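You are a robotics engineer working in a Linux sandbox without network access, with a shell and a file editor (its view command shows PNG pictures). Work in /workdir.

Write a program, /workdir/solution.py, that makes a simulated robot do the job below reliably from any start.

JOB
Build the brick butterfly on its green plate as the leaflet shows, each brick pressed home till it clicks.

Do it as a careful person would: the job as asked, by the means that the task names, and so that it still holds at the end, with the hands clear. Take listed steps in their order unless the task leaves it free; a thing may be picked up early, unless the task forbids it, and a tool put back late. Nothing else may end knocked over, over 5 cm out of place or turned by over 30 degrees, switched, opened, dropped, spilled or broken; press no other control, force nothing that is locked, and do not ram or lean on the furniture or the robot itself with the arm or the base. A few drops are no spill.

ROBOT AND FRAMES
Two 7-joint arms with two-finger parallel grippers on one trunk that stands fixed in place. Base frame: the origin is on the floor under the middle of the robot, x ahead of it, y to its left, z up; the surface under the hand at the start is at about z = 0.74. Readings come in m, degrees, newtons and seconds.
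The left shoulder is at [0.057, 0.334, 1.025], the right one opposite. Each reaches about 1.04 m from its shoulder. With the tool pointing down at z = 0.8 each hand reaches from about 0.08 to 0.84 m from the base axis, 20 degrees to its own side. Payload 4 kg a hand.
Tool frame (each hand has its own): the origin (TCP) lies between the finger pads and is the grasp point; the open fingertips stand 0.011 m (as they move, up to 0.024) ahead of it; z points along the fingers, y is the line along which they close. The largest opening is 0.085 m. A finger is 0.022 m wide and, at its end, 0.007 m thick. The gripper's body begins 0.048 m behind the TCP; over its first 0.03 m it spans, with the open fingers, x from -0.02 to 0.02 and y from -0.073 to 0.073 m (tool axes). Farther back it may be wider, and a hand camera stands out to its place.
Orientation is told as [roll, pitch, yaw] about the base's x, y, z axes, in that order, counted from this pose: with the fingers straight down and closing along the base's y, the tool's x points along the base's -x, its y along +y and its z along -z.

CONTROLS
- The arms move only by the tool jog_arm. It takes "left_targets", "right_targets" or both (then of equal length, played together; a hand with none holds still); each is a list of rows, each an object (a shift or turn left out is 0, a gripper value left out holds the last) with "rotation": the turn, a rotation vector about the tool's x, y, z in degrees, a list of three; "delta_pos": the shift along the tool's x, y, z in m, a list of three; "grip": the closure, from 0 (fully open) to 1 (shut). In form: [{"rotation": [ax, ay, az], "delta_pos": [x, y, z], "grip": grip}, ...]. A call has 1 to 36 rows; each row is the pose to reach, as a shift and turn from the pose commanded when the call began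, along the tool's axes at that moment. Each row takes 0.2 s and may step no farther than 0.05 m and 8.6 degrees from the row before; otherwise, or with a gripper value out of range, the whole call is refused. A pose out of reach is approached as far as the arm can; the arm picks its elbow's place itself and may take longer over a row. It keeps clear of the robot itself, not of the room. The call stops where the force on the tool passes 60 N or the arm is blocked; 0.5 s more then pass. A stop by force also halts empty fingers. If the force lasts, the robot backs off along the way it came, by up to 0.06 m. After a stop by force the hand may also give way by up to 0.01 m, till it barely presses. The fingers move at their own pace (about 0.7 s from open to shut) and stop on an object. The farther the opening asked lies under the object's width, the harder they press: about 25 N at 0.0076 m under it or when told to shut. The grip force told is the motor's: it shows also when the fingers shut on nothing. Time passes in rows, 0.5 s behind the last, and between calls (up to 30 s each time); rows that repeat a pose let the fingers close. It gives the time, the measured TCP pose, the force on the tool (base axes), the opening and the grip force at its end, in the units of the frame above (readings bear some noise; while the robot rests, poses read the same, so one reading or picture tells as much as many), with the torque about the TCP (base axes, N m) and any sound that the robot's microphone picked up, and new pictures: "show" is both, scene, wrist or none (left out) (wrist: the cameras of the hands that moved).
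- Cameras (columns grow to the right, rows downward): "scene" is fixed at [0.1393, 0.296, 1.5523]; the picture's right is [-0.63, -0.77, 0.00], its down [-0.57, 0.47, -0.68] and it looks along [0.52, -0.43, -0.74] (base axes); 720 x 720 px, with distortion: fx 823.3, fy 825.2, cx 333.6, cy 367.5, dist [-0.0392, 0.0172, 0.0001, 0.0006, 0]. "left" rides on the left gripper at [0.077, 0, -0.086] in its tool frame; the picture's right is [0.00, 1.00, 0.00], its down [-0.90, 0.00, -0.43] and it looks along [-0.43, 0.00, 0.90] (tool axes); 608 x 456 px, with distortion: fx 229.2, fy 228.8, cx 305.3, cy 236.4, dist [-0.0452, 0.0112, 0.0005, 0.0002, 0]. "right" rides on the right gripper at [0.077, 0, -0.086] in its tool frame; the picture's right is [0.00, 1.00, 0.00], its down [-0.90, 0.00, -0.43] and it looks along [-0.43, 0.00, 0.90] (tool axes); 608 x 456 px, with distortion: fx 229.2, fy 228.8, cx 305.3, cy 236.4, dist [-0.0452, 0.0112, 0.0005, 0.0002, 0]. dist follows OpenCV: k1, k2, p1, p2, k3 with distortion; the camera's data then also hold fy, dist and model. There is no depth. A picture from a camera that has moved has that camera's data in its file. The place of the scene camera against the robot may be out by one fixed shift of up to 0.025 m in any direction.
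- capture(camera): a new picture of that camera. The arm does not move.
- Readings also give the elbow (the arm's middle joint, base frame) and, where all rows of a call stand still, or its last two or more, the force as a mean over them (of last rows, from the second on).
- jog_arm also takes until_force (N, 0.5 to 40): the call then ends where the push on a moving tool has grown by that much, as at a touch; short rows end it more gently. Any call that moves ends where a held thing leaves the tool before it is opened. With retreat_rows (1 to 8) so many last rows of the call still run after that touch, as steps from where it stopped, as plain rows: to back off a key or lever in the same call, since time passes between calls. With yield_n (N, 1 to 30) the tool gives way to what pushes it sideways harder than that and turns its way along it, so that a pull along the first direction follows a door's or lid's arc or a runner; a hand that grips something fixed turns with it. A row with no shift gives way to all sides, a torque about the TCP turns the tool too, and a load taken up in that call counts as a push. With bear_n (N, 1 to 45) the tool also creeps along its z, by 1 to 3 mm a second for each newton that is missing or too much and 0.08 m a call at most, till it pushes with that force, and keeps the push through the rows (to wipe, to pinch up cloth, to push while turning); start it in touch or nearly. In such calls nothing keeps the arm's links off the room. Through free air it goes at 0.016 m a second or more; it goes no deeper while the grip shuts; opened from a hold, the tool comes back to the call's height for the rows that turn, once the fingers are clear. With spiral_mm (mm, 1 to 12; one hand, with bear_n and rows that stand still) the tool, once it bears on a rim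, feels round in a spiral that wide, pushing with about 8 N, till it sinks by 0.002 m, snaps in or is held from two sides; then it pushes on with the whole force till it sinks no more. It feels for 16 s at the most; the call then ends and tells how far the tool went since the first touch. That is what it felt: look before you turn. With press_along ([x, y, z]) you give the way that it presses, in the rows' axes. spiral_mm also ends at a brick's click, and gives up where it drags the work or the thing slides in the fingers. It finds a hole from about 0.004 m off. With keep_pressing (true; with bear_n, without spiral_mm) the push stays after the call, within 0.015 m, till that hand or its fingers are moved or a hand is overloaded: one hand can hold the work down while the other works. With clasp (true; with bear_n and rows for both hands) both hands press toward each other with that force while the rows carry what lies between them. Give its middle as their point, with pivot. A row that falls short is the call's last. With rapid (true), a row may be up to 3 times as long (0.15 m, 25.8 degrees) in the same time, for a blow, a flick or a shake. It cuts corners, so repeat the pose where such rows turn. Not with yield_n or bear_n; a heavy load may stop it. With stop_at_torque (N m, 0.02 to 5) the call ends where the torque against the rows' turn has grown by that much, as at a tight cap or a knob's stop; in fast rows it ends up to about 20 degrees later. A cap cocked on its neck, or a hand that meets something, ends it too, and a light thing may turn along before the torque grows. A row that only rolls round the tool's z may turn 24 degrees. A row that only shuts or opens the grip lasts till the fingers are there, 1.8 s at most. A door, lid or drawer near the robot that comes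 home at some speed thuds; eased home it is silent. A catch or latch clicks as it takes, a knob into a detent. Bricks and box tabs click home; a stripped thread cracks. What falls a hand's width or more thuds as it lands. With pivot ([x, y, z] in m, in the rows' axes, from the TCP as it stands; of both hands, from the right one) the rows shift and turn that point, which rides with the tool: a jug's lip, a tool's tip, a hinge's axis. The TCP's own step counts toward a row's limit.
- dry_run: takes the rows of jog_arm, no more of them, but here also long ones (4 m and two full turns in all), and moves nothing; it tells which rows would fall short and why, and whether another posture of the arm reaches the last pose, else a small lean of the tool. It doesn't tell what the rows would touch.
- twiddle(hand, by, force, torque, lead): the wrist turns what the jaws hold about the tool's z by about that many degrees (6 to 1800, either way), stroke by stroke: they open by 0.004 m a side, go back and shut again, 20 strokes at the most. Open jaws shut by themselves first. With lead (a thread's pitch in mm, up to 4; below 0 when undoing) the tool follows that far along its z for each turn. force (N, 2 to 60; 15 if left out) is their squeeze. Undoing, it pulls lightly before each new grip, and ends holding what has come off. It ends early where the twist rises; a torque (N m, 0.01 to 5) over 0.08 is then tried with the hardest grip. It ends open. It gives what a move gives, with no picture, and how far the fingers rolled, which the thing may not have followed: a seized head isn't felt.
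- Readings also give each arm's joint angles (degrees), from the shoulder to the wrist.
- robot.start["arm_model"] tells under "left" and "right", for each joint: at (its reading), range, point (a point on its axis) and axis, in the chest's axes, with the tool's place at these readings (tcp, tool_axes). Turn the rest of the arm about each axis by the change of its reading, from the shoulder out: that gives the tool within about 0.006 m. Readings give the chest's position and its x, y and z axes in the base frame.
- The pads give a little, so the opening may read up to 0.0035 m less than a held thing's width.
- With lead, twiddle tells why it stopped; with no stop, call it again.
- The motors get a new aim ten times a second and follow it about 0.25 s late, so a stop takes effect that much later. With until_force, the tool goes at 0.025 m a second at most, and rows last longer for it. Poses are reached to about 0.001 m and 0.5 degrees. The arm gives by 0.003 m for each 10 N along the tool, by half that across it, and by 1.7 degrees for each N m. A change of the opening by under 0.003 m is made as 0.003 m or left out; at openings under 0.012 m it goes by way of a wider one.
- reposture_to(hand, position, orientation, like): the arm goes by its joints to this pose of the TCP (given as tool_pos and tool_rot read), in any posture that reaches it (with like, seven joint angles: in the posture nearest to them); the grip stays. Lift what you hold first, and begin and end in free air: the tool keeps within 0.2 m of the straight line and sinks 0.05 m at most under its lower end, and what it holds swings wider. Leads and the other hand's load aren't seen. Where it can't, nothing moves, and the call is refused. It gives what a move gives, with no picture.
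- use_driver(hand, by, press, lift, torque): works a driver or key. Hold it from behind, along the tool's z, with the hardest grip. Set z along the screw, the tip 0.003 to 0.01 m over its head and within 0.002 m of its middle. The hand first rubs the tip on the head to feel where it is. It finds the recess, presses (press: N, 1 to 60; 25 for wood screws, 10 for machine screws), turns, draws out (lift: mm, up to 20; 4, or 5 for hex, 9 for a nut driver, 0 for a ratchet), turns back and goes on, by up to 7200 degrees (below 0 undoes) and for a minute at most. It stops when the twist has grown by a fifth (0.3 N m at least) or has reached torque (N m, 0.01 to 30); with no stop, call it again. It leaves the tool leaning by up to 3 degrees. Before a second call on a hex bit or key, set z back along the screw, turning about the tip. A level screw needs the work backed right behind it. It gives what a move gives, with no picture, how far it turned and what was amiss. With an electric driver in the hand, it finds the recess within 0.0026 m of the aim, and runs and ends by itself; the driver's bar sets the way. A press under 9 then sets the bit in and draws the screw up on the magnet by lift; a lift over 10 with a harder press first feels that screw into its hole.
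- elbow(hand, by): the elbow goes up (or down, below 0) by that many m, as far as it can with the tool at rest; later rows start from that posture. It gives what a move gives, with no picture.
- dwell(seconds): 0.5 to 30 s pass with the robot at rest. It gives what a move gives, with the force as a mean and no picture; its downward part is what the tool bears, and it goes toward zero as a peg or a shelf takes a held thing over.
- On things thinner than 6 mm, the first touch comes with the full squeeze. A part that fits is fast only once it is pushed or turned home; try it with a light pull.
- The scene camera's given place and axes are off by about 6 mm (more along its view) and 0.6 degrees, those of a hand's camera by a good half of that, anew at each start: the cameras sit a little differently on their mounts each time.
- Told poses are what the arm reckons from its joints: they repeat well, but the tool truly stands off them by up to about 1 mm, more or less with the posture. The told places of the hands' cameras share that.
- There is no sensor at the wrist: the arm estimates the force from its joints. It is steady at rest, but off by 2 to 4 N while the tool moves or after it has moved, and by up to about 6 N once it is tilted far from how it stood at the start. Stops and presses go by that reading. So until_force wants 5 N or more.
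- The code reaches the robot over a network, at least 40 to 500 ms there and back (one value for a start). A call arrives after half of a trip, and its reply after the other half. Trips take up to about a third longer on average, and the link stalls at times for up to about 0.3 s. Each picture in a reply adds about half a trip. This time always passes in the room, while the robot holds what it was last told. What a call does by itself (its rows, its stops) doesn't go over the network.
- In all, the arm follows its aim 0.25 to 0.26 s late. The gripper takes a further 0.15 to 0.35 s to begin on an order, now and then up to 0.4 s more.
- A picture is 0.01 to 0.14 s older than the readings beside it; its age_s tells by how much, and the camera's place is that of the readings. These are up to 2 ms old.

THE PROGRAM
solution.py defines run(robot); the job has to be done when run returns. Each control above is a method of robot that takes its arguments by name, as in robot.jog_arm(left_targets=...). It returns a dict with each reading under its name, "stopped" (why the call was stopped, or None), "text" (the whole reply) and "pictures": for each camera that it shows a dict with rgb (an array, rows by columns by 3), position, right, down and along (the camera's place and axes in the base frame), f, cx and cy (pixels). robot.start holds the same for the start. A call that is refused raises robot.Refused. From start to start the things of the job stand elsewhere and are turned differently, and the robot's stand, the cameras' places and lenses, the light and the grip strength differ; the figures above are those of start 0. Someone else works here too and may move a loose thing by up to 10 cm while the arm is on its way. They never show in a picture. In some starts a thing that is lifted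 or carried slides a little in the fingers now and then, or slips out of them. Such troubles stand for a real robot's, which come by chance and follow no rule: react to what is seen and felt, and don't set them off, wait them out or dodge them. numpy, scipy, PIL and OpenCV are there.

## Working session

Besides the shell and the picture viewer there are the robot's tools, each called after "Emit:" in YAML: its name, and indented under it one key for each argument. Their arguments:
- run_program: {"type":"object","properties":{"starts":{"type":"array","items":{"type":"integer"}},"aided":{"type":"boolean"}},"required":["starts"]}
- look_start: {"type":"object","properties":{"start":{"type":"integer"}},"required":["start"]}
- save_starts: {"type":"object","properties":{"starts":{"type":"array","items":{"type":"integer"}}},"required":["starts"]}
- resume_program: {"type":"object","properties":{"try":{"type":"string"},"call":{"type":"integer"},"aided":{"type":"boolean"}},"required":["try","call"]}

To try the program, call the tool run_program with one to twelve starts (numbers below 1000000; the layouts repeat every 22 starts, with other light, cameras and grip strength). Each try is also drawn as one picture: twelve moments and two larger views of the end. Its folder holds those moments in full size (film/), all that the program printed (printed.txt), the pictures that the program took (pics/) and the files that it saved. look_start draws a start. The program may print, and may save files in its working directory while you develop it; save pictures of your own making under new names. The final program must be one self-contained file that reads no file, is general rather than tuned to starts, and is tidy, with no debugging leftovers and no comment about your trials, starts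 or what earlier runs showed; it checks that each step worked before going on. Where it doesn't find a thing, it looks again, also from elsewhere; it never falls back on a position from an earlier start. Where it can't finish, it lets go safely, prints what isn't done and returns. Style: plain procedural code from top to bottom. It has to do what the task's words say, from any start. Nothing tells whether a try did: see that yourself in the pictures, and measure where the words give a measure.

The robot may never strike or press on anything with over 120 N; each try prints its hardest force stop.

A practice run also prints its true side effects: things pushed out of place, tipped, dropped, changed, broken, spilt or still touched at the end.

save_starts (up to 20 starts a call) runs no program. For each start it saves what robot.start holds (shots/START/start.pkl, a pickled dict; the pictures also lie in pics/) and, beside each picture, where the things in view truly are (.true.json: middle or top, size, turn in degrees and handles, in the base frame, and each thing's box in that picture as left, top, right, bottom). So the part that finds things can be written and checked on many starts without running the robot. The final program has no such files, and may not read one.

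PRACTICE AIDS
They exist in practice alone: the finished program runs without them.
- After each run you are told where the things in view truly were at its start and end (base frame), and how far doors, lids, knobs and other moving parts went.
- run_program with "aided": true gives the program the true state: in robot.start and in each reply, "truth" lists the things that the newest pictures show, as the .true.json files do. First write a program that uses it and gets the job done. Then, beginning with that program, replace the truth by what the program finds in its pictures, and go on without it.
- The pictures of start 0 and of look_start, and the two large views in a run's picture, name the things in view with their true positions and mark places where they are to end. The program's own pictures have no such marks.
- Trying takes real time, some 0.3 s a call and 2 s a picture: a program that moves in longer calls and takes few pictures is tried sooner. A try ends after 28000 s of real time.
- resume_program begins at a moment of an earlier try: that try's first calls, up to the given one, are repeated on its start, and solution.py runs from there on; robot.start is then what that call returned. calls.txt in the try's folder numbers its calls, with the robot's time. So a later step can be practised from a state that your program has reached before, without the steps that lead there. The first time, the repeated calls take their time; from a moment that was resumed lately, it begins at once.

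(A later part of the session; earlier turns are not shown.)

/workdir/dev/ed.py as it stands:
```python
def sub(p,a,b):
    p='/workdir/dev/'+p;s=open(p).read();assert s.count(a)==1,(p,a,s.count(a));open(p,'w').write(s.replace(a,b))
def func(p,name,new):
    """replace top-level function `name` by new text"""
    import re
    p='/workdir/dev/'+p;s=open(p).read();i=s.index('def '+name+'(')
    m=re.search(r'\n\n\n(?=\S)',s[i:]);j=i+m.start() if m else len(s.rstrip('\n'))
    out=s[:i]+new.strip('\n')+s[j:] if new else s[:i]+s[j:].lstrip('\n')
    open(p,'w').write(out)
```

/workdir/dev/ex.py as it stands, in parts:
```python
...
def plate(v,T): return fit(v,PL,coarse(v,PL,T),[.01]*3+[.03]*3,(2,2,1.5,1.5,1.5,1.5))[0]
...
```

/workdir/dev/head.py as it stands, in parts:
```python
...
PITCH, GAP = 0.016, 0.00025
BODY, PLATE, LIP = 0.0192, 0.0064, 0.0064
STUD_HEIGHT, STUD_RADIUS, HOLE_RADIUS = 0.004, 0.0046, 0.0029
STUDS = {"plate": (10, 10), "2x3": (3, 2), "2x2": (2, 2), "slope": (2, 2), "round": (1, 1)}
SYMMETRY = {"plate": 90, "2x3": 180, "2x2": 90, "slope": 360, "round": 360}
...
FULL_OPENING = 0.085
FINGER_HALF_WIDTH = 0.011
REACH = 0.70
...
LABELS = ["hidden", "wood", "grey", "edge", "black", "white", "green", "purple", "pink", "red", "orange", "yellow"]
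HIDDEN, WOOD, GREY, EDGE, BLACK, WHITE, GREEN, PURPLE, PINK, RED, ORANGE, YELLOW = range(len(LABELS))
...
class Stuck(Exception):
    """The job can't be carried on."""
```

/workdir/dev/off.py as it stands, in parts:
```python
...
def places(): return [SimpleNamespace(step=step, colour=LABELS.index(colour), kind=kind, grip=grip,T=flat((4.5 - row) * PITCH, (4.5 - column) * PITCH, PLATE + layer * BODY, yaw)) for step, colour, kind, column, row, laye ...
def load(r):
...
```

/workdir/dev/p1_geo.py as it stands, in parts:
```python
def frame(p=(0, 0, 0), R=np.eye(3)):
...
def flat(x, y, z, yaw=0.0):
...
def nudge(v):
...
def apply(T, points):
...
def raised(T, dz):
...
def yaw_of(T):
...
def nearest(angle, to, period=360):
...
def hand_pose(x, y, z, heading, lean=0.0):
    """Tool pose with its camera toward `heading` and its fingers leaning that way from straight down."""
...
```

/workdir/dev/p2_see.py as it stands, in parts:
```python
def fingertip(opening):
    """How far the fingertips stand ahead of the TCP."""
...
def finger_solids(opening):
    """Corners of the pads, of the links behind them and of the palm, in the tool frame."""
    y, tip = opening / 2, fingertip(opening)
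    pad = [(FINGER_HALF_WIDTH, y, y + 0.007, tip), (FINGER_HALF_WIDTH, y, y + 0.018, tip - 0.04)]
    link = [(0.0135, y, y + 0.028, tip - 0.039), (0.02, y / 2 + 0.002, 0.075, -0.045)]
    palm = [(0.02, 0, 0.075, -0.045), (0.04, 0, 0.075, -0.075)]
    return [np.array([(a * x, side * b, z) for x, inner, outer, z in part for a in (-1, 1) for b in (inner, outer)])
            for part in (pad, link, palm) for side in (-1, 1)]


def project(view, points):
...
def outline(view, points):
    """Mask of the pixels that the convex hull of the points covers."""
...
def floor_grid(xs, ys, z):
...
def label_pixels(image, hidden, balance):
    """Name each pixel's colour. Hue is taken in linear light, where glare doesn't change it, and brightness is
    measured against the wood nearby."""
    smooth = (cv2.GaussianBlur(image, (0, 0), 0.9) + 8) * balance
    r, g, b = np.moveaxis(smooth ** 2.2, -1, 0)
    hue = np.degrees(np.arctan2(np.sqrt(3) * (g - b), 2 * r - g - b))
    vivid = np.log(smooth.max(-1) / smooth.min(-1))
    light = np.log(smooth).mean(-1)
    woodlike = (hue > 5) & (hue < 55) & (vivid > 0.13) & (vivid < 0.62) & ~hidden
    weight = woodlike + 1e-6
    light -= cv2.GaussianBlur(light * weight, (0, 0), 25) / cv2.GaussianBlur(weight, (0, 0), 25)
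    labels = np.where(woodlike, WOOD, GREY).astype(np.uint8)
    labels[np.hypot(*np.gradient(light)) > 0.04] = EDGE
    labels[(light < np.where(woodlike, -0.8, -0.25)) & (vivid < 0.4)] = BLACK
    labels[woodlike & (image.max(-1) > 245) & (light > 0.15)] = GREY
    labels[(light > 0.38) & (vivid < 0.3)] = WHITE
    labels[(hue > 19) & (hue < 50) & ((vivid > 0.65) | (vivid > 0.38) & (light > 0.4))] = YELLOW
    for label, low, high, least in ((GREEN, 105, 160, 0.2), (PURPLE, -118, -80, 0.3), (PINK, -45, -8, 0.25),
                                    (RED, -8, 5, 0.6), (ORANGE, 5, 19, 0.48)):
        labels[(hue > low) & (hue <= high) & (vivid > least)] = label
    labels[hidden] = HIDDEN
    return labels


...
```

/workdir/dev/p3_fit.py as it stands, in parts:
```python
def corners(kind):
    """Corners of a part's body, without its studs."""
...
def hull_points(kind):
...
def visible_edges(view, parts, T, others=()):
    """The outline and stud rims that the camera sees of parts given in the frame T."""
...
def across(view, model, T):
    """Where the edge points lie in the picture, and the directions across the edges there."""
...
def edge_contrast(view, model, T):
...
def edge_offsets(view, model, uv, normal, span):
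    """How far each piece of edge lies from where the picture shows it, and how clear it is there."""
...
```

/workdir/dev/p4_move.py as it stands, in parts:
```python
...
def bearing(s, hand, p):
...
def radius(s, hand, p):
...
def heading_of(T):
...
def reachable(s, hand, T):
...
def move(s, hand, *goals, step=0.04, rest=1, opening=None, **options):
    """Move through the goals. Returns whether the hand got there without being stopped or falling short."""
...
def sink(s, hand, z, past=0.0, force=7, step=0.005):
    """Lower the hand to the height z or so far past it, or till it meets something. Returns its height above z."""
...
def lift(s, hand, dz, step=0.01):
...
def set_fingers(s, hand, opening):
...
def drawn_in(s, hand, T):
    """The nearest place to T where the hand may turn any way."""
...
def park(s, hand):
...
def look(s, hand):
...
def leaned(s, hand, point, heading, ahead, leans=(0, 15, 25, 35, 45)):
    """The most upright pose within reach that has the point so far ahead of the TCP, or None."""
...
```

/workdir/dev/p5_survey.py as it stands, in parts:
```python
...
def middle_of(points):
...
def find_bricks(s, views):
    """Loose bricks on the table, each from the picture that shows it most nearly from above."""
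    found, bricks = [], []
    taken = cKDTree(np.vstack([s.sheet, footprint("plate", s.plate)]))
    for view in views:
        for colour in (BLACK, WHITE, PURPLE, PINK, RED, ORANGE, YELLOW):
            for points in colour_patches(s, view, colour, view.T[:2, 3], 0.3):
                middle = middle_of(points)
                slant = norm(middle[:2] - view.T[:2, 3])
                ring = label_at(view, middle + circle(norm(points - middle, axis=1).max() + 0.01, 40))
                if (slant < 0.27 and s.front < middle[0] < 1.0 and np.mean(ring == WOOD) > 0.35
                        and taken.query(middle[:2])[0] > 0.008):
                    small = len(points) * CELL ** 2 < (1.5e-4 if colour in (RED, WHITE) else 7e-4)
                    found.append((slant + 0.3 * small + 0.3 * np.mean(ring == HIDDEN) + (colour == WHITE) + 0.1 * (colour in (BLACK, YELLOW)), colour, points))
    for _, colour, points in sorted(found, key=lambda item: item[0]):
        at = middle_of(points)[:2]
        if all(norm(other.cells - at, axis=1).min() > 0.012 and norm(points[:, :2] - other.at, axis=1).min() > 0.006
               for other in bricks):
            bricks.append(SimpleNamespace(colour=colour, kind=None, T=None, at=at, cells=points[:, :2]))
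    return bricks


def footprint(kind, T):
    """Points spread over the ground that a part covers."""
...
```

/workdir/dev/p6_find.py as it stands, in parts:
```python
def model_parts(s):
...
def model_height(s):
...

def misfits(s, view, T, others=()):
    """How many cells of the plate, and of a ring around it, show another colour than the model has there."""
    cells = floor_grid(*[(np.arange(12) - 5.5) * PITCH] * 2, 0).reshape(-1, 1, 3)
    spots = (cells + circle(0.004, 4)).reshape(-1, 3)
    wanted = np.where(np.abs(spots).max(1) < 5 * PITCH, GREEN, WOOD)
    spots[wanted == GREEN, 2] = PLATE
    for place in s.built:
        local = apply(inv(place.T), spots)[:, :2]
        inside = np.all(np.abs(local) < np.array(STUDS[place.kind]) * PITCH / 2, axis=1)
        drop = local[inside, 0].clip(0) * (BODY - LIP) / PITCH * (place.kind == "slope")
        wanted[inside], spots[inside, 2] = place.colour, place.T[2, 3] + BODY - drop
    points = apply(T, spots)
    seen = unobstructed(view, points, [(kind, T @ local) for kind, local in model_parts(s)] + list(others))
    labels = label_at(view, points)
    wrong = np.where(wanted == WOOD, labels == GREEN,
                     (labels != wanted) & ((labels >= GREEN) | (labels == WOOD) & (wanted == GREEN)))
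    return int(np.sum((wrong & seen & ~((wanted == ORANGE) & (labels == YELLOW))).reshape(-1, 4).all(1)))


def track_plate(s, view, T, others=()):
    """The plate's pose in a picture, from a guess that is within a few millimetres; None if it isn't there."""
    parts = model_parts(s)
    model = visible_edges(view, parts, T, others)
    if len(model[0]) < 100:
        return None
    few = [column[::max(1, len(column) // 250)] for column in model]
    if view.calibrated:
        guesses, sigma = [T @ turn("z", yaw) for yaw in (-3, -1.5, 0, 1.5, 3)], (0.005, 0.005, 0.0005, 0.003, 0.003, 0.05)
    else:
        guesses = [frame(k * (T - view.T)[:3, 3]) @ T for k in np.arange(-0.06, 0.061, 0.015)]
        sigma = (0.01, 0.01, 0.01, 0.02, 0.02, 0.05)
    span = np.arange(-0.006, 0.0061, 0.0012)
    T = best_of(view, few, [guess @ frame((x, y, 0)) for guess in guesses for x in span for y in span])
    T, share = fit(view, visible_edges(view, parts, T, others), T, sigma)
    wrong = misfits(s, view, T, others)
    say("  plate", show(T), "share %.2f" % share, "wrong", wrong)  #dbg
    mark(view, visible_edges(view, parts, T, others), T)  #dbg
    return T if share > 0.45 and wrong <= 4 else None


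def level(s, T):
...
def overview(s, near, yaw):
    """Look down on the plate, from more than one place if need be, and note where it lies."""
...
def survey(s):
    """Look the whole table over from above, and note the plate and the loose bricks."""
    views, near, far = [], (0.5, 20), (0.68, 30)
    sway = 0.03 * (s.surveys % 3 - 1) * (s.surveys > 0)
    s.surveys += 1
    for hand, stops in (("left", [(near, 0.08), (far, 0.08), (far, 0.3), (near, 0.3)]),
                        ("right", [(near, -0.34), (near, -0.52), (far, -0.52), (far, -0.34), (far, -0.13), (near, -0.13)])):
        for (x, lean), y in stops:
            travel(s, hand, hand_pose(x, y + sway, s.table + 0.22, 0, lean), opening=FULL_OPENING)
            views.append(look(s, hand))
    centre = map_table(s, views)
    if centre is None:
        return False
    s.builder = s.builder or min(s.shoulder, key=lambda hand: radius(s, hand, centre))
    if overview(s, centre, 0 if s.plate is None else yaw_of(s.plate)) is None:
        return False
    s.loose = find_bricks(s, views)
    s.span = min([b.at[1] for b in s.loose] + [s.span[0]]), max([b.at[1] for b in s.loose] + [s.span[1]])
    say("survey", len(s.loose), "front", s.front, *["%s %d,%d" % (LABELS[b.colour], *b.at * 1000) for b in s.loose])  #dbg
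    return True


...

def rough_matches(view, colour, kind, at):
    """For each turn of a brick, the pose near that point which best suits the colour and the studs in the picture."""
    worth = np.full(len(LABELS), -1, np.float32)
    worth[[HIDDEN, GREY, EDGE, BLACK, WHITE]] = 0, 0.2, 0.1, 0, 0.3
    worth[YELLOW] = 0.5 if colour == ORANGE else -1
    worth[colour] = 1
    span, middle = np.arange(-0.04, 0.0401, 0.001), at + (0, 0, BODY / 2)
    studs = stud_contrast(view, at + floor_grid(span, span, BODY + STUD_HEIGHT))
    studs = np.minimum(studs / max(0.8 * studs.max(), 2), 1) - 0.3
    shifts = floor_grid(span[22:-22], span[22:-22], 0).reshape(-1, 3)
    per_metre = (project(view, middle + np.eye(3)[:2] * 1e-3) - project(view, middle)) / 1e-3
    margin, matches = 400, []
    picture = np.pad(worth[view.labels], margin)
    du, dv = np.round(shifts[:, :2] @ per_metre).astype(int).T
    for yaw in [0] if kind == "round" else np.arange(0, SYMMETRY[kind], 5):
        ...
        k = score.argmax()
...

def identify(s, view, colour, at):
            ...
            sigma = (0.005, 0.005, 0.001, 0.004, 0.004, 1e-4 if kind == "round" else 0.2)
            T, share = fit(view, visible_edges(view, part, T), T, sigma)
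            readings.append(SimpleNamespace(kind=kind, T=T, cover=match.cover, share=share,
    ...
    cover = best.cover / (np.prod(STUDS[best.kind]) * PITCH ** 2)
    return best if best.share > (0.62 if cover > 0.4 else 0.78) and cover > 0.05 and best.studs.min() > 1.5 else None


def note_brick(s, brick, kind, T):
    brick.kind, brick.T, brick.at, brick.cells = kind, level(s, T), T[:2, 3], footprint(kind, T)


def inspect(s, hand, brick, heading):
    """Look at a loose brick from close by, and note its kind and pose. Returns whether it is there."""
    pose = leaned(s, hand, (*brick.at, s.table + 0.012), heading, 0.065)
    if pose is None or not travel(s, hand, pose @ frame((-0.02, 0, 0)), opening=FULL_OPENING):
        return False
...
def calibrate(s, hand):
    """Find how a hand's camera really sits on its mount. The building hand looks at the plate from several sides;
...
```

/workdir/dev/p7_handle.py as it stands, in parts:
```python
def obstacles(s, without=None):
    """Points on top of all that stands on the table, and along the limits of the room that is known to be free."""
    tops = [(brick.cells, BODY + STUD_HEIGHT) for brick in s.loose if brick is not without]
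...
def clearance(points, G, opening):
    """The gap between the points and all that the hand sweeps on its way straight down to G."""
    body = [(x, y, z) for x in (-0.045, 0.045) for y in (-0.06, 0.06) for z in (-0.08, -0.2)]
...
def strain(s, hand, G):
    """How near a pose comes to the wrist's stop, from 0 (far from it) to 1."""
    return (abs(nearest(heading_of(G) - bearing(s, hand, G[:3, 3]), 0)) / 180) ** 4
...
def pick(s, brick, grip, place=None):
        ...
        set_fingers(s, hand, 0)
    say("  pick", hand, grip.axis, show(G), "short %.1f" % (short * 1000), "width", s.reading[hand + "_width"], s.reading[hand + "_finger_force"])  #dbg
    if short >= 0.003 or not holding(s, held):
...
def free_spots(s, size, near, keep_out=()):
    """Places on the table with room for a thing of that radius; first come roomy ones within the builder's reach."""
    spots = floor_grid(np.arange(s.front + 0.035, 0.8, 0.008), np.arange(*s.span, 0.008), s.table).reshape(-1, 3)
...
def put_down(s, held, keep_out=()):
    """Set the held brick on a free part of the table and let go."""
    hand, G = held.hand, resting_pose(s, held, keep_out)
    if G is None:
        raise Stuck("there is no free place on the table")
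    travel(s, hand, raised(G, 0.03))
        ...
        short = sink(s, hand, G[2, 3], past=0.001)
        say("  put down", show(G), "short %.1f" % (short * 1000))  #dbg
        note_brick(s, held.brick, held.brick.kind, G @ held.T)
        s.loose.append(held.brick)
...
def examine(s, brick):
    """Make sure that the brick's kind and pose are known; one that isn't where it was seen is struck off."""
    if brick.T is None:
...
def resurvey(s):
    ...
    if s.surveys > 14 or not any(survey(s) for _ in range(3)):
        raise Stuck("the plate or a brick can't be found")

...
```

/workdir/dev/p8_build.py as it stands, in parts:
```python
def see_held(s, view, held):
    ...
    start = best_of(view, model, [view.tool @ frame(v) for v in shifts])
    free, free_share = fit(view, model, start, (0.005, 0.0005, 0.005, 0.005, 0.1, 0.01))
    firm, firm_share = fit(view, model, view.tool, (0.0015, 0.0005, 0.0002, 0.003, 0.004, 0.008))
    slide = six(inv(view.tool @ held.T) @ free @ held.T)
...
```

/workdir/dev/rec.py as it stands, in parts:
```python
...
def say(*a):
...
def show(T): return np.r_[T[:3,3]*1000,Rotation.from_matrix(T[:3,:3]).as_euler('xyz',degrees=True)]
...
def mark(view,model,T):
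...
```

View /workdir/v/a.png

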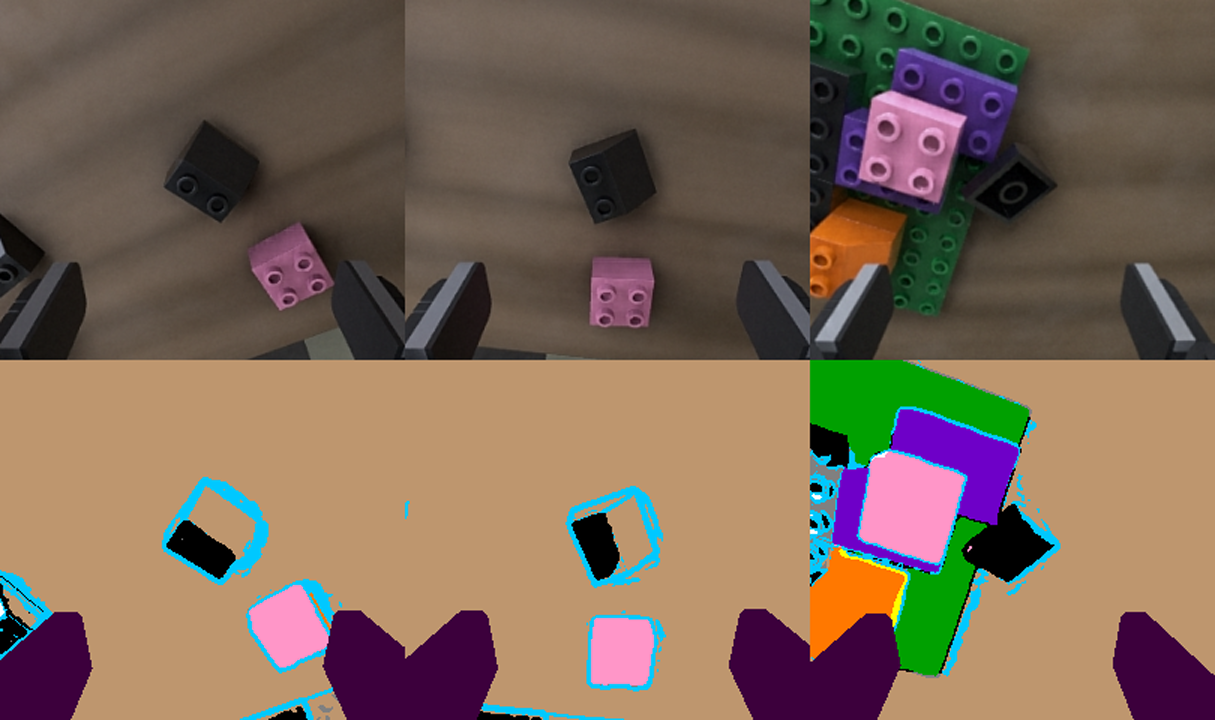

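```bash
cd /workdir/dev && git mv 2>/dev/null; mv p8_build.py p9_build.py; mv p7_handle.py p8_handle.py
python - <<'E'
from ed import *
# --- seeing
sub('p2_see.py','''    pad = [(FINGER_HALF_WIDTH, y, y + 0.007, tip), (FINGER_HALF_WIDTH, y, y + 0.018, tip - 0.04)]''','''    pad = [(FINGER_HALF_WIDTH, y, y + thick, tip - back) for thick, back in ((0.007, 0), (0.0135, 0.011), (0.019, 0.04))]''')
sub('p2_see.py','''    weight = woodlike + 1e-6
    light -= cv2.GaussianBlur(light * weight, (0, 0), 25) / cv2.GaussianBlur(weight, (0, 0), 25)
''','''    weight = woodlike + 1e-6
    for _ in range(2):
        wood = cv2.GaussianBlur(light * weight, (0, 0), 25) / cv2.GaussianBlur(weight, (0, 0), 25)
        weight = (woodlike & (light > wood - 0.35)) + 1e-6
    light -= wood
''')
sub('p2_see.py','''    labels[(light < np.where(woodlike, -0.8, -0.25)) & (vivid < 0.4)] = BLACK''','''    labels[(light < np.where(woodlike, np.where(vivid < 0.22, -0.55, -0.85), -0.25)) & (vivid < 0.4)] = BLACK''')
func('p3_fit.py','fit','''
def fit(sights, start, sigma):
    """Refine a pose on the edges of one or more pictures, given as (view, edges); sigma tells how far it may
    plausibly lie from the start, in its own frame. Also returns the share of the edges that match."""
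    x, sigma = np.zeros(6), np.array(sigma)
    sights = [(view, model) for view, model in sights if len(model[0]) >= 10]
    if not sights:
        return start, 0.0
    for span in (2.5, 2, 1.5, 1.5, 1.5, 1.5):
        rows = []
        for view, model in sights:
            uv, normal = across(view, model, start @ nudge(x))
            shifts = [((project(view, apply(start @ nudge(x + e), model[0])) - uv) * normal).sum(-1).mean(1) / 1e-5
                      for e in np.eye(6) * 1e-5]
            rows.append((*edge_offsets(view, model, uv, normal, span), np.stack(shifts, 1)))
        offset, strength, J = (np.concatenate(column) for column in zip(*rows))
        trust, dx = strength ** 2 / (strength ** 2 + np.median(strength) ** 2 + 1) / 0.4 ** 2, np.zeros(6)
        for _ in range(6):
            weight = trust / (1 + (3 * (offset - J @ dx) / span) ** 2) ** 2
            dx = np.linalg.solve(J.T @ (J * weight[:, None]) + np.diag(sigma ** -2), J.T @ (weight * offset) - x / sigma ** 2)
        x = x + dx
    return start @ nudge(x), np.mean((np.abs(offset - J @ dx) < 0.7) & (strength > 2))
''')
sub('p6_find.py','fit(view, visible_edges(view, parts, T, others), T, sigma)','fit([(view, visible_edges(view, parts, T, others))], T, sigma)')
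sub('p6_find.py','fit(view, visible_edges(view, part, T), T, sigma)','fit([(view, visible_edges(view, part, T))], T, sigma)')
sub('p9_build.py','fit(view, model, start,','fit([(view, model)], start,')
sub('p9_build.py','fit(view, model, view.tool,','fit([(view, model)], view.tool,')
sub('p6_find.py','''    worth = np.full(len(LABELS), -1, np.float32)
    worth[[HIDDEN, GREY, EDGE, BLACK, WHITE]] = 0, 0.2, 0.1, 0, 0.3
    worth[YELLOW] = 0.5 if colour == ORANGE else -1
    worth[colour] = 1
''','')
sub('p6_find.py','np.pad(worth[view.labels], margin)','np.pad(colour_worth(view, colour), margin)')
sub('p6_find.py','def rough_matches(','''def colour_worth(view, colour):
    """For each pixel, how much it speaks for a brick of that colour."""
    worth = np.full(len(LABELS), -1, np.float32)
    worth[[HIDDEN, GREY, EDGE, BLACK, WHITE]] = 0, 0.2, 0.1, 0, 0.3
    worth[YELLOW] = 0.5 if colour == ORANGE else -1
    worth[colour] = 1
    return worth[view.labels]


def rough_matches(''')
sub('p6_find.py','''    return best if best.share > (0.62 if cover > 0.4 else 0.78) and cover > 0.05 and best.studs.min() > 1.5 else None''','''    return best if best.share > (0.7 if cover > 0.4 else 0.8) and cover > -0.3 and best.studs.min() > 1.5 else None''')
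func('p6_find.py','note_brick','''
def note_brick(s, brick, kind, T):
    brick.tipped = T[2, 2] < np.cos(np.radians(5)) or T[2, 3] > s.table + 0.003
    brick.kind, brick.T = kind, T if brick.tipped else level(s, T)
    layers = np.linspace(0, BODY + STUD_HEIGHT, 6 if brick.tipped else 1)
    brick.cells = np.vstack([footprint(kind, brick.T @ frame((0, 0, z))) for z in layers])
    brick.at, brick.top = brick.cells.mean(0), apply(brick.T, hull_points(kind))[:, 2].max()
''')
sub('p6_find.py','''    return int(np.sum((wrong & seen & ~((wanted == ORANGE) & (labels == YELLOW))).reshape(-1, 4).all(1)))''','''    excused = (wanted == ORANGE) & (labels == YELLOW) | (labels == (s.lost.colour if s.lost else HIDDEN))
    return int(np.sum((wrong & seen & ~excused).reshape(-1, 4).all(1)))''')
sub('p6_find.py','''    s.loose = find_bricks(s, views)
''','''    for view in views:
        view.labels[covered_by(s, view, s.built, 4 if view.calibrated else 12)] = HIDDEN
    s.loose = find_bricks(s, views)
''')
sub('p6_find.py','def misfits(','''def covered_by(s, view, places, margin):
    """Mask of the pixels in and so near to these bricks of the model."""
    mask = np.zeros(view.labels.shape, bool)
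    for place in places:
        mask |= outline(view, apply(s.plate @ place.T, hull_points(place.kind)))
    return ndimage.binary_dilation(mask, iterations=margin)


def misfits(''')
sub('p5_survey.py','''bricks.append(SimpleNamespace(colour=colour, kind=None, T=None, at=at, cells=points[:, :2]))''','''bricks.append(SimpleNamespace(colour=colour, kind=None, T=None, at=at, cells=points[:, :2],
                                          top=s.table + BODY + STUD_HEIGHT))''')
# --- moving
func('p4_move.py','travel','''
def cruising_height(s, stops):
    """The lowest height at which the hand and its load pass safely over all that stands along the way."""
    line = cKDTree(np.vstack([np.linspace(A[:2, 3], B[:2, 3], 40) for A, B in zip(stops, stops[1:])]))
    points, hang = standing(s), 0.032
    width = 0.08 + 0.15 * max(norm(T[:2, 2]) for T in stops)
    top = points[line.query(points[:, :2])[0] < width, 2].max(initial=s.table + BODY + STUD_HEIGHT)
    if s.held is not None:
        hang = max(hang, *(T[2, 3] - apply(T @ s.held.T, hull_points(s.held.brick.kind))[:, 2].min() for T in stops))
    return top + hang + (0.018 if s.lost is None else 0.05)


def travel(s, hand, goal, opening=None):
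    """Go to a pose, after the other hand has made room. Gives up if the hand loses its load."""
    if s.working not in (None, hand):
        park(s, s.working)
    s.working = hand
    for _ in range(3):
        stops = [s.aim[hand], drawn_in(s, hand, s.aim[hand]), drawn_in(s, hand, goal), goal]
        z = cruising_height(s, stops)
        route = [raised(T, max(0, z - T[2, 3])) for T in stops]
        if move(s, hand, *route, goal, step=0.04 if s.held is None else 0.022, opening=opening, rest=2):
            return True
        if s.held is not None:
            set_fingers(s, hand, 0)
            if not holding(s, s.held):
                break
    return False
''')
E
cat > p7_stray.py <<'E'
def standing(s, without=None):
    """Points on top of the loose bricks and of the model."""
    tops = [(brick.cells, brick.top) for brick in s.loose if brick is not without]
    if s.plate is not None:
        tops += [(footprint(kind, s.plate @ T), s.table + T[2, 3] + hull_points(kind)[:, 2].max()) for kind, T in model_parts(s)]
    return np.vstack([np.zeros((0, 3))] + [np.c_[points, np.full(len(points), z)] for points, z in tops])


def obstacles(s, without=None):
    """Points on top of all that stands on the table, and along the limits of the room that is known to be free."""
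    sheet = s.sheet[::7]
    tops = [(sheet + (height * np.tan(np.radians(30)), 0), height + 0.01) for height in (0, 0.03, 0.06, 0.1, 0.15)]
    tops += [(np.c_[np.arange(0.4, 1, 0.01), np.full(60, y)], 0.3) for y in (s.span[0] - 0.1, s.span[1] + 0.1)]
    return np.vstack([standing(s, without)] + [np.c_[points, np.full(len(points), s.table + height)] for points, height in tops])


def clearance(s, points, G, opening):
    """The gap between the points and all that the hand sweeps on its way straight down to G."""
    body = [(x, y, z) for x in (-0.042, 0.042) for y in (-0.06, 0.06) for z in (-0.08, -0.25)]
    camera = [(x, y, z) for x in (0, 0.105) for y in (-0.035, 0.035) for z in (-0.07, -0.13)]
    solids = [apply(G, np.array(solid)) for solid in finger_solids(opening) + [body, camera]]
    near = points[norm(points[:, :2] - G[:2, 3], axis=1) < 0.25]
    gap = min(0.01, np.vstack(solids[2:])[:, 2].min() - s.table)
    for solid in solids:
        planes = ConvexHull(np.vstack([solid, solid + (0, 0, 0.4)])).equations
        gap = min(gap, (near @ planes[:, :3].T + planes[:, 3]).max(1).min(initial=1))
    return gap


def look_around(s, hand, point, nearest_distance):
    """Pictures of a point from four sides, or as far round as the arm reaches, with room under the hand."""
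    views, points = [], obstacles(s)
    for side in (-135, -45, 45, 135):
        poses = (leaned(s, hand, point, bearing(s, hand, point) + side * share, nearest_distance + more)
                 for share in (1, 0.7, 0.4) for more in (0, 0.025, 0.05, 0.08))
        poses = (T @ frame((0.02, 0, 0)) for T in poses if T is not None)
        pose = next((T for T in poses if reachable(s, hand, T) and clearance(s, points, T, FULL_OPENING) > 0.009), None)
        if pose is not None and travel(s, hand, pose, opening=FULL_OPENING):
            views.append(look(s, hand))
    return views


def unexplained(s, view, colour):
    """For each pixel, how much it speaks for a brick of that colour that isn't part of the model."""
    worth = colour_worth(view, colour)
    alike = covered_by(s, view, [place for place in s.built if place.colour == colour], 2)
    worth[covered_by(s, view, s.built, 2) & (view.labels != colour)] *= 0.25
    worth[alike & (worth > 0)] = 0
    return worth


def doubts(s, at):
    """How often a brick has been looked for or reached for in vain at about that place."""
    return (norm(np.reshape(s.doubts, (-1, 2)) - np.asarray(at)[..., None, :2], axis=-1) < 0.015).sum(-1)


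def likeliest_spot(s, views, worths, size, centre, span):
    """The point near the centre where all the pictures show a patch of that size, and how clearly they do."""
    steps = np.arange(-span, span, 0.003)
    top = model_height(s) if norm(centre[:2] - s.plate[:2, 3]) < 0.13 else 0
    points = np.vstack([floor_grid(centre[0] + steps, centre[1] + steps, s.table + z).reshape(-1, 3)
                        for z in np.arange(0.007, top + 0.028, 0.003)])
    score = 0
    for view, worth in zip(views, worths):
        blurred = cv2.GaussianBlur(worth, (0, 0), 0.25 * size * view.focal[0] / norm(centre - view.T[:3, 3]))
        score += ndimage.map_coordinates(blurred, project(view, points).T[::-1], order=1) / len(views)
    best = np.argmax(score - (0.2 * doubts(s, points) if span > 0.05 else 0))
    return points[best], score[best]


def silhouette_score(views, worths, points):
    """How much area, in square centimetres, speaks for a body with these corners, on average over the pictures."""
    total = 0
    for view, worth in zip(views, worths):
        uv = project(view, points).clip(0, np.array(worth.shape[::-1]) - 2)
        (u, v), (w, h) = uv.min(0).astype(int), np.ptp(uv, axis=0).astype(int) + 2
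        window = worth[v:v + h, u:u + w]
        stencil = cv2.fillConvexPoly(np.zeros_like(window), cv2.convexHull(np.int32((uv - (u, v)) * 16)), 1, cv2.LINE_8, 4)
        total += np.vdot(window, stencil) * (100 * norm(points[0] - view.T[:3, 3]) / view.focal[0]) ** 2
    return total / len(views)


def lying_poses(s, views, worths, kind, spot):
    """Different ways in which a brick at that spot may lie to give the silhouettes in the pictures."""
    dice, middle = np.random.default_rng(0), frame(-middle_of(hull_points(kind)))

    def score(T):
        points = apply(T @ middle, hull_points(kind))
        return silhouette_score(views, worths, points) - 1000 * max(0, s.table - 0.001 - points[:, 2].min())

    turns = Rotation.from_quat(dice.normal(size=(500 if kind == "round" else 8 * SYMMETRY[kind], 4))).as_matrix()
    lowest = (turns[:, 2] @ apply(middle, hull_points(kind)).T).min(1)
    starts = [frame((*spot[:2], max(spot[2], s.table - z)), R) for R, z in zip(turns, lowest)]
    chosen = []
    for T in sorted(starts, key=score, reverse=True):
        if all(T[:3, 2] @ other[:3, 2] < 0.9 or kind != "round" and
               abs(np.cos(np.arccos(np.clip(T[:3, 0] @ other[:3, 0], -1, 1)) * 180 / SYMMETRY[kind])) < 0.8
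               or kind == "slope" and T[:3, 0] @ other[:3, 0] < 0 for other in chosen):
            chosen.append(T)
            if len(chosen) == 14:
                break
    for T in chosen:
        best = score(T)
        for step in np.geomspace(1, 0.2, 160):
            trial = T @ nudge(step * dice.normal(size=6) * np.repeat([0.0015, 0.12], 3))
            value = score(trial)
            if value > best:
                T, best = trial, value
        yield T @ middle


def make_out(s, views, colour, kinds, near):
    """The kind and pose of a brick that lies any way up near that point, or None."""
    worths, readings = [unexplained(s, view, colour) for view in views], []
    others = [(kind, s.plate @ T) for kind, T in model_parts(s)]
    for kind in kinds:
        spot, clear = likeliest_spot(s, views, worths, 0.018 if kind == "round" else 0.03, near, 0.024)
        for T in lying_poses(s, views, worths, kind, spot) if clear > 0.1 else []:
            for _ in range(2):
                sights = [(view, visible_edges(view, [(kind, np.eye(4))], T, others)) for view in views]
                T, share = fit(sights, T, np.repeat([0.002, 0.1], 3))
            marks = np.concatenate([np.zeros(0)] + [np.tanh(edge_contrast(view, model, T) / 12) for view, model in sights if len(model[0])])
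            cover = silhouette_score(views, worths, apply(T, hull_points(kind)))
            readings.append(SimpleNamespace(kind=kind, T=T, share=share, cover=cover,
                                            score=np.sum(marks - 0.35) / (4 * len(views)) + cover + 5 * share))
    readings.sort(key=lambda reading: -reading.score)
    say("  make out", LABELS[colour], *["| %s %s up %s sc %.1f cov %.1f sh %.2f" % (r.kind, (apply(r.T, np.array([0, 0, 0.0116])) * 1000).round(), r.T[:3, 2], r.score, r.cover, r.share) for r in readings[:3]])  #dbg
    if not readings or readings[0].share < 0.5 or readings[0].cover < 0.5:
        return None
    [mark(view, visible_edges(view, [(readings[0].kind, np.eye(4))], readings[0].T, others), readings[0].T) for view in views]  #dbg
    return readings[0]


def study(s, hand, brick):
    """Look at a loose brick from all sides, and note its kind and how it lies. Returns whether it is there."""
    near = np.r_[brick.at, brick.top - 0.012]
    kinds = sorted({place.kind for place in s.places[len(s.built):] if place.colour == brick.colour})
    views = look_around(s, hand, near, 0.065)
    say("  study", LABELS[brick.colour], kinds, near * 1000, len(views))  #dbg
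    seen = make_out(s, views, brick.colour, kinds, near) if len(views) > 1 else None
    if seen is not None:
        note_brick(s, brick, seen.kind, seen.T)
    return seen is not None


def search_plate(s):
    """Look for the lost brick on the plate and the model. If it lies there, it is listed with the loose ones."""
    brick, centre = s.lost, s.plate[:3, 3]
    views = look_around(s, s.builder, centre, model_height(s) + 0.09)
    worths = [unexplained(s, view, brick.colour) for view in views]
    for _ in range(2 if views else 0):
        spot, clear = likeliest_spot(s, views, worths, 0.018 if brick.kind == "round" else 0.03, centre, 0.115)
        say("  search plate", spot * 1000, "%.2f" % clear)  #dbg
        if clear < 0.25 or np.abs(apply(inv(s.plate), spot)[:2]).max() > 5 * PITCH + 0.025:
            break
        brick.at, brick.top = spot[:2], spot[2] + 0.012
        if study(s, s.builder, brick):
            s.loose = [other for other in s.loose if other.colour != brick.colour or norm(other.at - brick.at) > 0.025] + [brick]
            return
        s.doubts += [spot[:2]] * 3
    s.lost = None
E
cat > p8_handle.py <<'E'
def grip_width(kind, axis):
    return 2 * STUD_RADIUS if axis == "studs" else STUDS[kind][axis != "x"] * PITCH - 2 * GAP


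def strain(s, hand, G):
    """How near a pose comes to the wrist's stop, from 0 (far from it) to 1."""
    return (abs(nearest(heading_of(G) - bearing(s, hand, G[:3, 3]), 0)) / 180) ** 4


def with_room(s, points, hand, G, width, cost):
    """The grip at G with the opening that suits the room there best, or None."""
    grips = []
    for play in (0.008, 0.005, 0.003):
        gap = clearance(s, points, G, width + 2 * play)
        if gap > 0.001:
            grips.append(SimpleNamespace(hand=hand, G=G, width=width, opening=width + 2 * play,
                                         cost=cost + (0.008 - play) * 150 + max(0, 0.005 - gap) * 150))
    return min(grips, key=lambda grip: grip.cost, default=None)


def building_pose(brick, place, heading):
    """Where the upright hand stands to take a brick for that place; it leaves the brick's lower part free."""
    tips = {"studs": (-PITCH / 2, 0, BODY + 0.0003), "high": (0, 0, 0.0105)}.get(place.grip, (0, 0, 0.0082))
    return hand_pose(*apply(brick.T, np.array(tips)) + (0, 0, fingertip(grip_width(brick.kind, place.grip))), heading)


def building_grip(s, brick, place):
    """The easiest grip on an upright brick that suits its place, or None."""
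    hand, points, grips = s.builder, obstacles(s, brick), []
    first = yaw_of(brick.T) + (90 if place.grip in ("x", "studs") else 0)
    for heading in first + np.arange(0, 360, {"round": 20, "2x2": 90}.get(brick.kind, 180)):
        G = building_pose(brick, place, heading)
        if reachable(s, hand, G) and strain(s, hand, G) < 0.6:
            cost = strain(s, hand, G) + (brick.kind == "slope") * strain(s, hand, s.plate @ place.T @ inv(brick.T) @ G)
            grips.append(with_room(s, points, hand, G, grip_width(brick.kind, place.grip), cost))
    return min(filter(None, grips), key=lambda grip: grip.cost, default=None)


def skew(kind, closing):
    """How far fingers that close along this direction of a brick are from lying flat on two of its sides."""
    x, y, z = np.degrees(np.arccos(np.abs(closing).clip(0, 1)))
    return min(90 - z, z + 15) if kind == "round" else min(x + 15 * (kind == "slope"), y, z + 15)


def upright_lean(T):
    """The lean of the hand at which a brick that is held like this stands upright."""
    return nearest(np.degrees(np.arctan2(T[0, 2], -T[2, 2])), 20)


def moving_grip(s, brick):
    """The easiest grip of either hand on a brick that lies any way up, by which it can best be turned upright."""
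    points, options, best = obstacles(s, brick), [], None
    centre = apply(brick.T, np.array([0, 0, BODY / 2]))
    headings = [np.degrees(np.arctan2(y, x)) + more for x, y, z in brick.T[:3, :3].T if abs(z) < 0.7 for more in (90, -90)]
    for hand in s.shoulder:
        for heading in headings + list(range(0, 360, 20)):
            for lean in (-30, -15, 0, 15, 25, 35, 45):
                G = hand_pose(*centre, heading, lean)
                T = inv(G) @ brick.T
                unturned = 100 if abs(T[1, 2]) > 0.5 else abs(upright_lean(T) - np.clip(upright_lean(T), -15, 60))
                cost = skew(brick.kind, T[1, :3]) / 15 + unturned / 20 + abs(lean) / 45 + 0.8 * (hand != s.builder)
                extent = apply(T, hull_points(brick.kind))[:, 1]
                for depth, more in ((0.008, 0), (0.003, 0.4), (-0.002, 1)):
                    pose = G @ frame((0, middle_of(extent), depth - fingertip(np.ptp(extent))))
                    pose = raised(pose, max(0, s.table + 0.0025 - apply(pose, finger_solids(np.ptp(extent))[0])[:, 2].min()))
                    if reachable(s, hand, pose) and strain(s, hand, pose) < 0.6:
                        options.append((cost + more + strain(s, hand, pose), hand, pose, np.ptp(extent)))
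    for cost, hand, pose, width in sorted(options, key=lambda option: option[0]):
        if best is not None and best.cost < cost:
            break
        best = min(filter(None, (best, with_room(s, points, hand, pose, width, cost + doubts(s, brick.at) * np.random.rand()))),
                   key=lambda grip: grip.cost, default=None)
    return best


def holding(s, held):
    return abs(s.reading[held.hand + "_width"] - held.width) < 0.004


def strike_off(s, brick):
    s.loose = [other for other in s.loose if other is not brick]


def grasp(s, brick, grip, T):
    """Go down on a brick that lies at T, shut the fingers and lift it. Returns whether the hand holds it."""
    hand, G = grip.hand, grip.G
    short = sink(s, hand, G[2, 3])
    width = set_fingers(s, hand, 0) if short < 0.003 else 0
    say("  pick", hand, show(G), "short %.1f" % (short * 1000), "width", width, "of %.4f" % grip.width, s.reading[hand + "_finger_force"])  #dbg
    if not min(grip.width, STUDS[brick.kind][1] * PITCH, BODY) - 0.005 < width < grip.width + 0.004:
        set_fingers(s, hand, grip.opening)
        lift(s, hand, 0.04)
        s.doubts.append(brick.at)
        brick.T = None
        return False
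    strike_off(s, brick)
    s.held = SimpleNamespace(hand=hand, brick=brick, width=width, opening=grip.opening, T=inv(raised(G, short)) @ T)
    s.lost = None if brick is s.lost else s.lost
    lift(s, hand, 0.035)
    return True


def pick(s, brick, grip, place):
    """Take a brick for that place, after a close look at it. Returns whether the hand holds it."""
    hand, heading = grip.hand, heading_of(grip.G)
    if not inspect(s, hand, brick, heading) or brick.kind != place.kind:
        s.doubts.append(brick.at)
        brick.T = None
        return False
    T = flat(*brick.T[:3, 3], heading) if brick.kind == "round" else brick.T
    G = building_pose(brick, place, nearest(yaw_of(T), heading, 90 if brick.kind == "2x2" else 180)
                      if place.grip not in ("x", "studs") else nearest(yaw_of(T) + 90, heading, 180))
    if norm((G - grip.G)[:3, 3]) > 0.004 or abs(nearest(heading_of(G) - heading, 0)) > 10:
        return False
    grip.G = G
    move(s, hand, raised(G, max(0.03, s.aim[hand][2, 3] - G[2, 3])), raised(G, 0.024), opening=grip.opening, rest=4)
    return grasp(s, brick, grip, T)


def free_spots(s, size, near, keep_out=()):
    """Places on the table with room for a thing of that radius; first come roomy ones within the builder's reach."""
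    spots = floor_grid(np.arange(s.front + 0.035, 0.8, 0.008), np.arange(*s.span, 0.008), s.table).reshape(-1, 3)
    room = cKDTree(np.vstack([obstacles(s)[:, :2], *keep_out])).query(spots[:, :2])[0] - size
    beyond = np.maximum(0, radius(s, s.builder, spots) - (REACH - 0.015))
    cost = (40 * np.maximum(0, 0.022 - room) + 6 * np.maximum(0, 0.035 - room) + 0.5 * (beyond > 0) + 3 * beyond
            + 0.3 * norm(spots[:, :2] - near, axis=1) + 3 * np.maximum(0, 0.16 - norm(spots - s.plate[:3, 3], axis=1)))
    return [spots[k] for k in np.argsort(cost) if room[k] > 0.006]


def resting_pose(s, held, keep_out):
    """A tool pose that sets the held brick down with room around it, as nearly upright as the hand can lean."""
    hand, points, hull = held.hand, obstacles(s), apply(held.T, hull_points(held.brick.kind))
    solid, wanted = np.vstack([hull, *finger_solids(held.width)[:2]]), upright_lean(held.T) * (abs(held.T[1, 2]) < 0.5)
    size = norm(corners(held.brick.kind)[:, :2], axis=1).max() + 0.01 * held.brick.tipped
    spots = free_spots(s, size, s.aim[hand][:2, 3], keep_out)
    for lean in dict.fromkeys(np.clip(wanted, (-30, -15, 0), (65, 55, 40))):
        for spot in spots[:60] + spots[60::12]:
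            for more in (0, 30, -30, 60, -60, 90):
                G = hand_pose(0, 0, 0, bearing(s, hand, spot) + more, lean)
                G = frame(spot - (*apply(G, middle_of(hull))[:2], apply(G, solid)[:, 2].min())) @ G
                if reachable(s, hand, G) and clearance(s, points, G, held.opening) > 0.003:
                    return G
    return None


def note_loss(s):
    s.lost, s.held, s.stale = s.held.brick, None, True


def put_down(s, keep_out=()):
    """Set the held brick on a free part of the table and let go."""
    held, brick = s.held, s.held.brick
    G = resting_pose(s, held, keep_out)
    if G is None:
        raise Stuck("there is no free place on the table")
    travel(s, held.hand, raised(G, 0.03))
    short = sink(s, held.hand, G[2, 3], past=0.006 if brick.tipped else 0.001) if holding(s, held) else 1
    say("  put down", show(G), "lean %.0f" % upright_lean(inv(G)), "short %.1f" % (short * 1000))  #dbg
    if holding(s, held) and short < 0.015:
        unsure = brick.tipped
        note_brick(s, brick, brick.kind, G @ held.T)
        brick.T = None if unsure or brick.tipped else brick.T
        s.loose.append(brick)
        s.held = None
    else:
        note_loss(s)
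    set_fingers(s, held.hand, held.opening)
    lift(s, held.hand, 0.04)


def ready(s, hand):
    s.stale = s.stale or hand not in s.calibrated and not calibrate(s, hand)
    return not s.stale


def examine(s, brick):
    """Make sure that the brick's kind and pose are known; one that isn't where it was seen is struck off."""
    hand = s.builder if radius(s, s.builder, brick.at) < 0.8 else min(s.shoulder, key=lambda h: radius(s, h, brick.at))
    if brick.T is None and ready(s, hand):
        on_plate = np.abs(apply(inv(s.plate), np.r_[brick.at, 0])[:2]).max() < 5 * PITCH + 0.005
        if (on_plate or not inspect(s, hand, brick, bearing(s, hand, brick.at))) and not study(s, hand, brick):
            strike_off(s, brick)
            s.doubts.append(brick.at)
            s.stale = True
    return brick.T is not None


def ferry(s, brick, keep_out=()):
    """Move a brick to a free place near the building hand, turning it upright. Returns whether it has room for a grip."""
    grip = moving_grip(s, brick)
    say("ferry", LABELS[brick.colour], brick.kind, brick.at, "TIPPED" if brick.tipped else "", grip and (grip.hand, "%.0f" % upright_lean(inv(grip.G)), "%.3f %.2f" % (grip.opening, grip.cost)))  #dbg
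    if grip is not None and ready(s, grip.hand):
        above = raised(grip.G, max(0.024, brick.top + 0.032 - grip.G[2, 3]))
        if not travel(s, grip.hand, above, opening=grip.opening):
            s.doubts.append(brick.at)
        elif grasp(s, brick, grip, brick.T):
            put_down(s, [*keep_out, brick.cells])
    return grip is not None


def shift_aside(s, brick, keep_out=()):
    """Move a brick away, or else the neighbour that keeps the fingers from it."""
    if examine(s, brick) and not ferry(s, brick, keep_out):
        s.doubts.append(brick.at)
        near = [other for other in s.loose if other is not brick and norm(other.at - brick.at) < 0.09]
        any(not examine(s, other) or ferry(s, other, keep_out) for other in sorted(near, key=lambda b: norm(b.at - brick.at)))


def fetch(s, place):
    """Take the next step toward holding a brick as that place needs it. Returns whether the building hand does."""
    bricks = [b for b in s.loose if b.colour == place.colour and b.kind in (None, place.kind)]
    if not bricks:
        s.lost, s.stale = s.lost or SimpleNamespace(colour=place.colour, kind=place.kind), True
        return False
    brick = min(bricks, key=lambda b: radius(s, s.builder, b.at) + doubts(s, b.at))
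    if not examine(s, brick) or brick.kind != place.kind:
        return False
    grip = None if brick.tipped or doubts(s, brick.at) % 3 == 2 else building_grip(s, brick, place)
    if grip is None:
        shift_aside(s, brick)
    return grip is not None and pick(s, brick, grip, place)


def resurvey(s):
    s.stale = False
    if s.surveys > 24 or not any(survey(s) for _ in range(3)):
        raise Stuck("the plate or a brick can't be found")
    if s.lost is not None:
        search_plate(s)


def furthest_place(s, T):
    return radius(s, s.builder, apply(T, np.array([place.T[:3, 3] for place in s.places[len(s.built):]]))).max()


def swept(s, shift):
    return np.vstack([footprint("plate", s.plate)[::3] + k * shift for k in np.linspace(0, 1, 2 + int(norm(shift) / 0.02))])


def in_the_way(s, shift):
    area = cKDTree(swept(s, shift))
    return [brick for brick in s.loose if area.query(brick.cells)[0].min() < (0.014 if shift.any() else 0.007)]


def needed_shift(s):
    """How the plate is best moved for the hand to build on it upright."""
    if furthest_place(s, s.plate) < REACH + 0.005:
        return np.zeros(2)
    shifts = floor_grid(np.arange(-0.24, 0.01, 0.01), np.arange(-0.2, 0.2, 0.02), 0).reshape(-1, 3)
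    edge = apply(s.plate, corners("plate"))[:, 0].min() - s.front
    shifts = [v[:2] for v in shifts if edge + v[0] > 0.01 and furthest_place(s, frame(v) @ s.plate) < REACH - 0.01]
    if not shifts:
        raise Stuck("the plate can't be brought within reach")
    return min(sorted(shifts, key=norm)[:60], key=lambda v: norm(v) + 0.05 * len(in_the_way(s, v)))


def slide_plate(s, shift):
    """Press the plate flat with the fingertips on its free rows, and draw it along the table."""
    hand, top = s.builder, apply(s.plate, np.array([-4.3 * PITCH, 0, PLATE + STUD_HEIGHT]))
    poses = [leaned(s, hand, top, heading, fingertip(0.04)) for heading in (yaw_of(s.plate), bearing(s, hand, top))]
    G = next((T for T in poses if T is not None), None)
    if G is not None:
        G = raised(G, top[2] - apply(G, finger_solids(0.04)[0])[:, 2].min())
        travel(s, hand, raised(G, 0.025), opening=0.04)
        if abs(sink(s, hand, G[2, 3], past=0.01, step=0.003)) < 0.005:
            pressed = raised(s.aim[hand], -0.004)
            move(s, hand, pressed, frame((*shift, 0)) @ pressed, step=0.005, until_force=30)
        lift(s, hand, 0.04)
    s.stale = s.stale or overview(s, s.plate[:2, 3] + shift, yaw_of(s.plate)) is None


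def plate_ready(s):
    """Take the next step toward a plate that is clear of loose bricks and within reach. Returns whether it was so."""
    shift = needed_shift(s)
    blocking = [brick for brick in in_the_way(s, shift) if shift.any() or doubts(s, brick.at) < 4]
    if blocking:
        say("clear the way", shift, len(blocking))  #dbg
        shift_aside(s, min(blocking, key=lambda b: doubts(s, b.at) - norm(b.at - s.plate[:2, 3])), [swept(s, shift)])
    elif shift.any():
        before = s.plate[:2, 3]
        s.stale = overview(s, before, yaw_of(s.plate)) is None or norm(s.plate[:2, 3] - before) > 0.01
        if not s.stale:
            slide_plate(s, shift)
    return not blocking and not shift.any()
E
```

```text
(no output)
```

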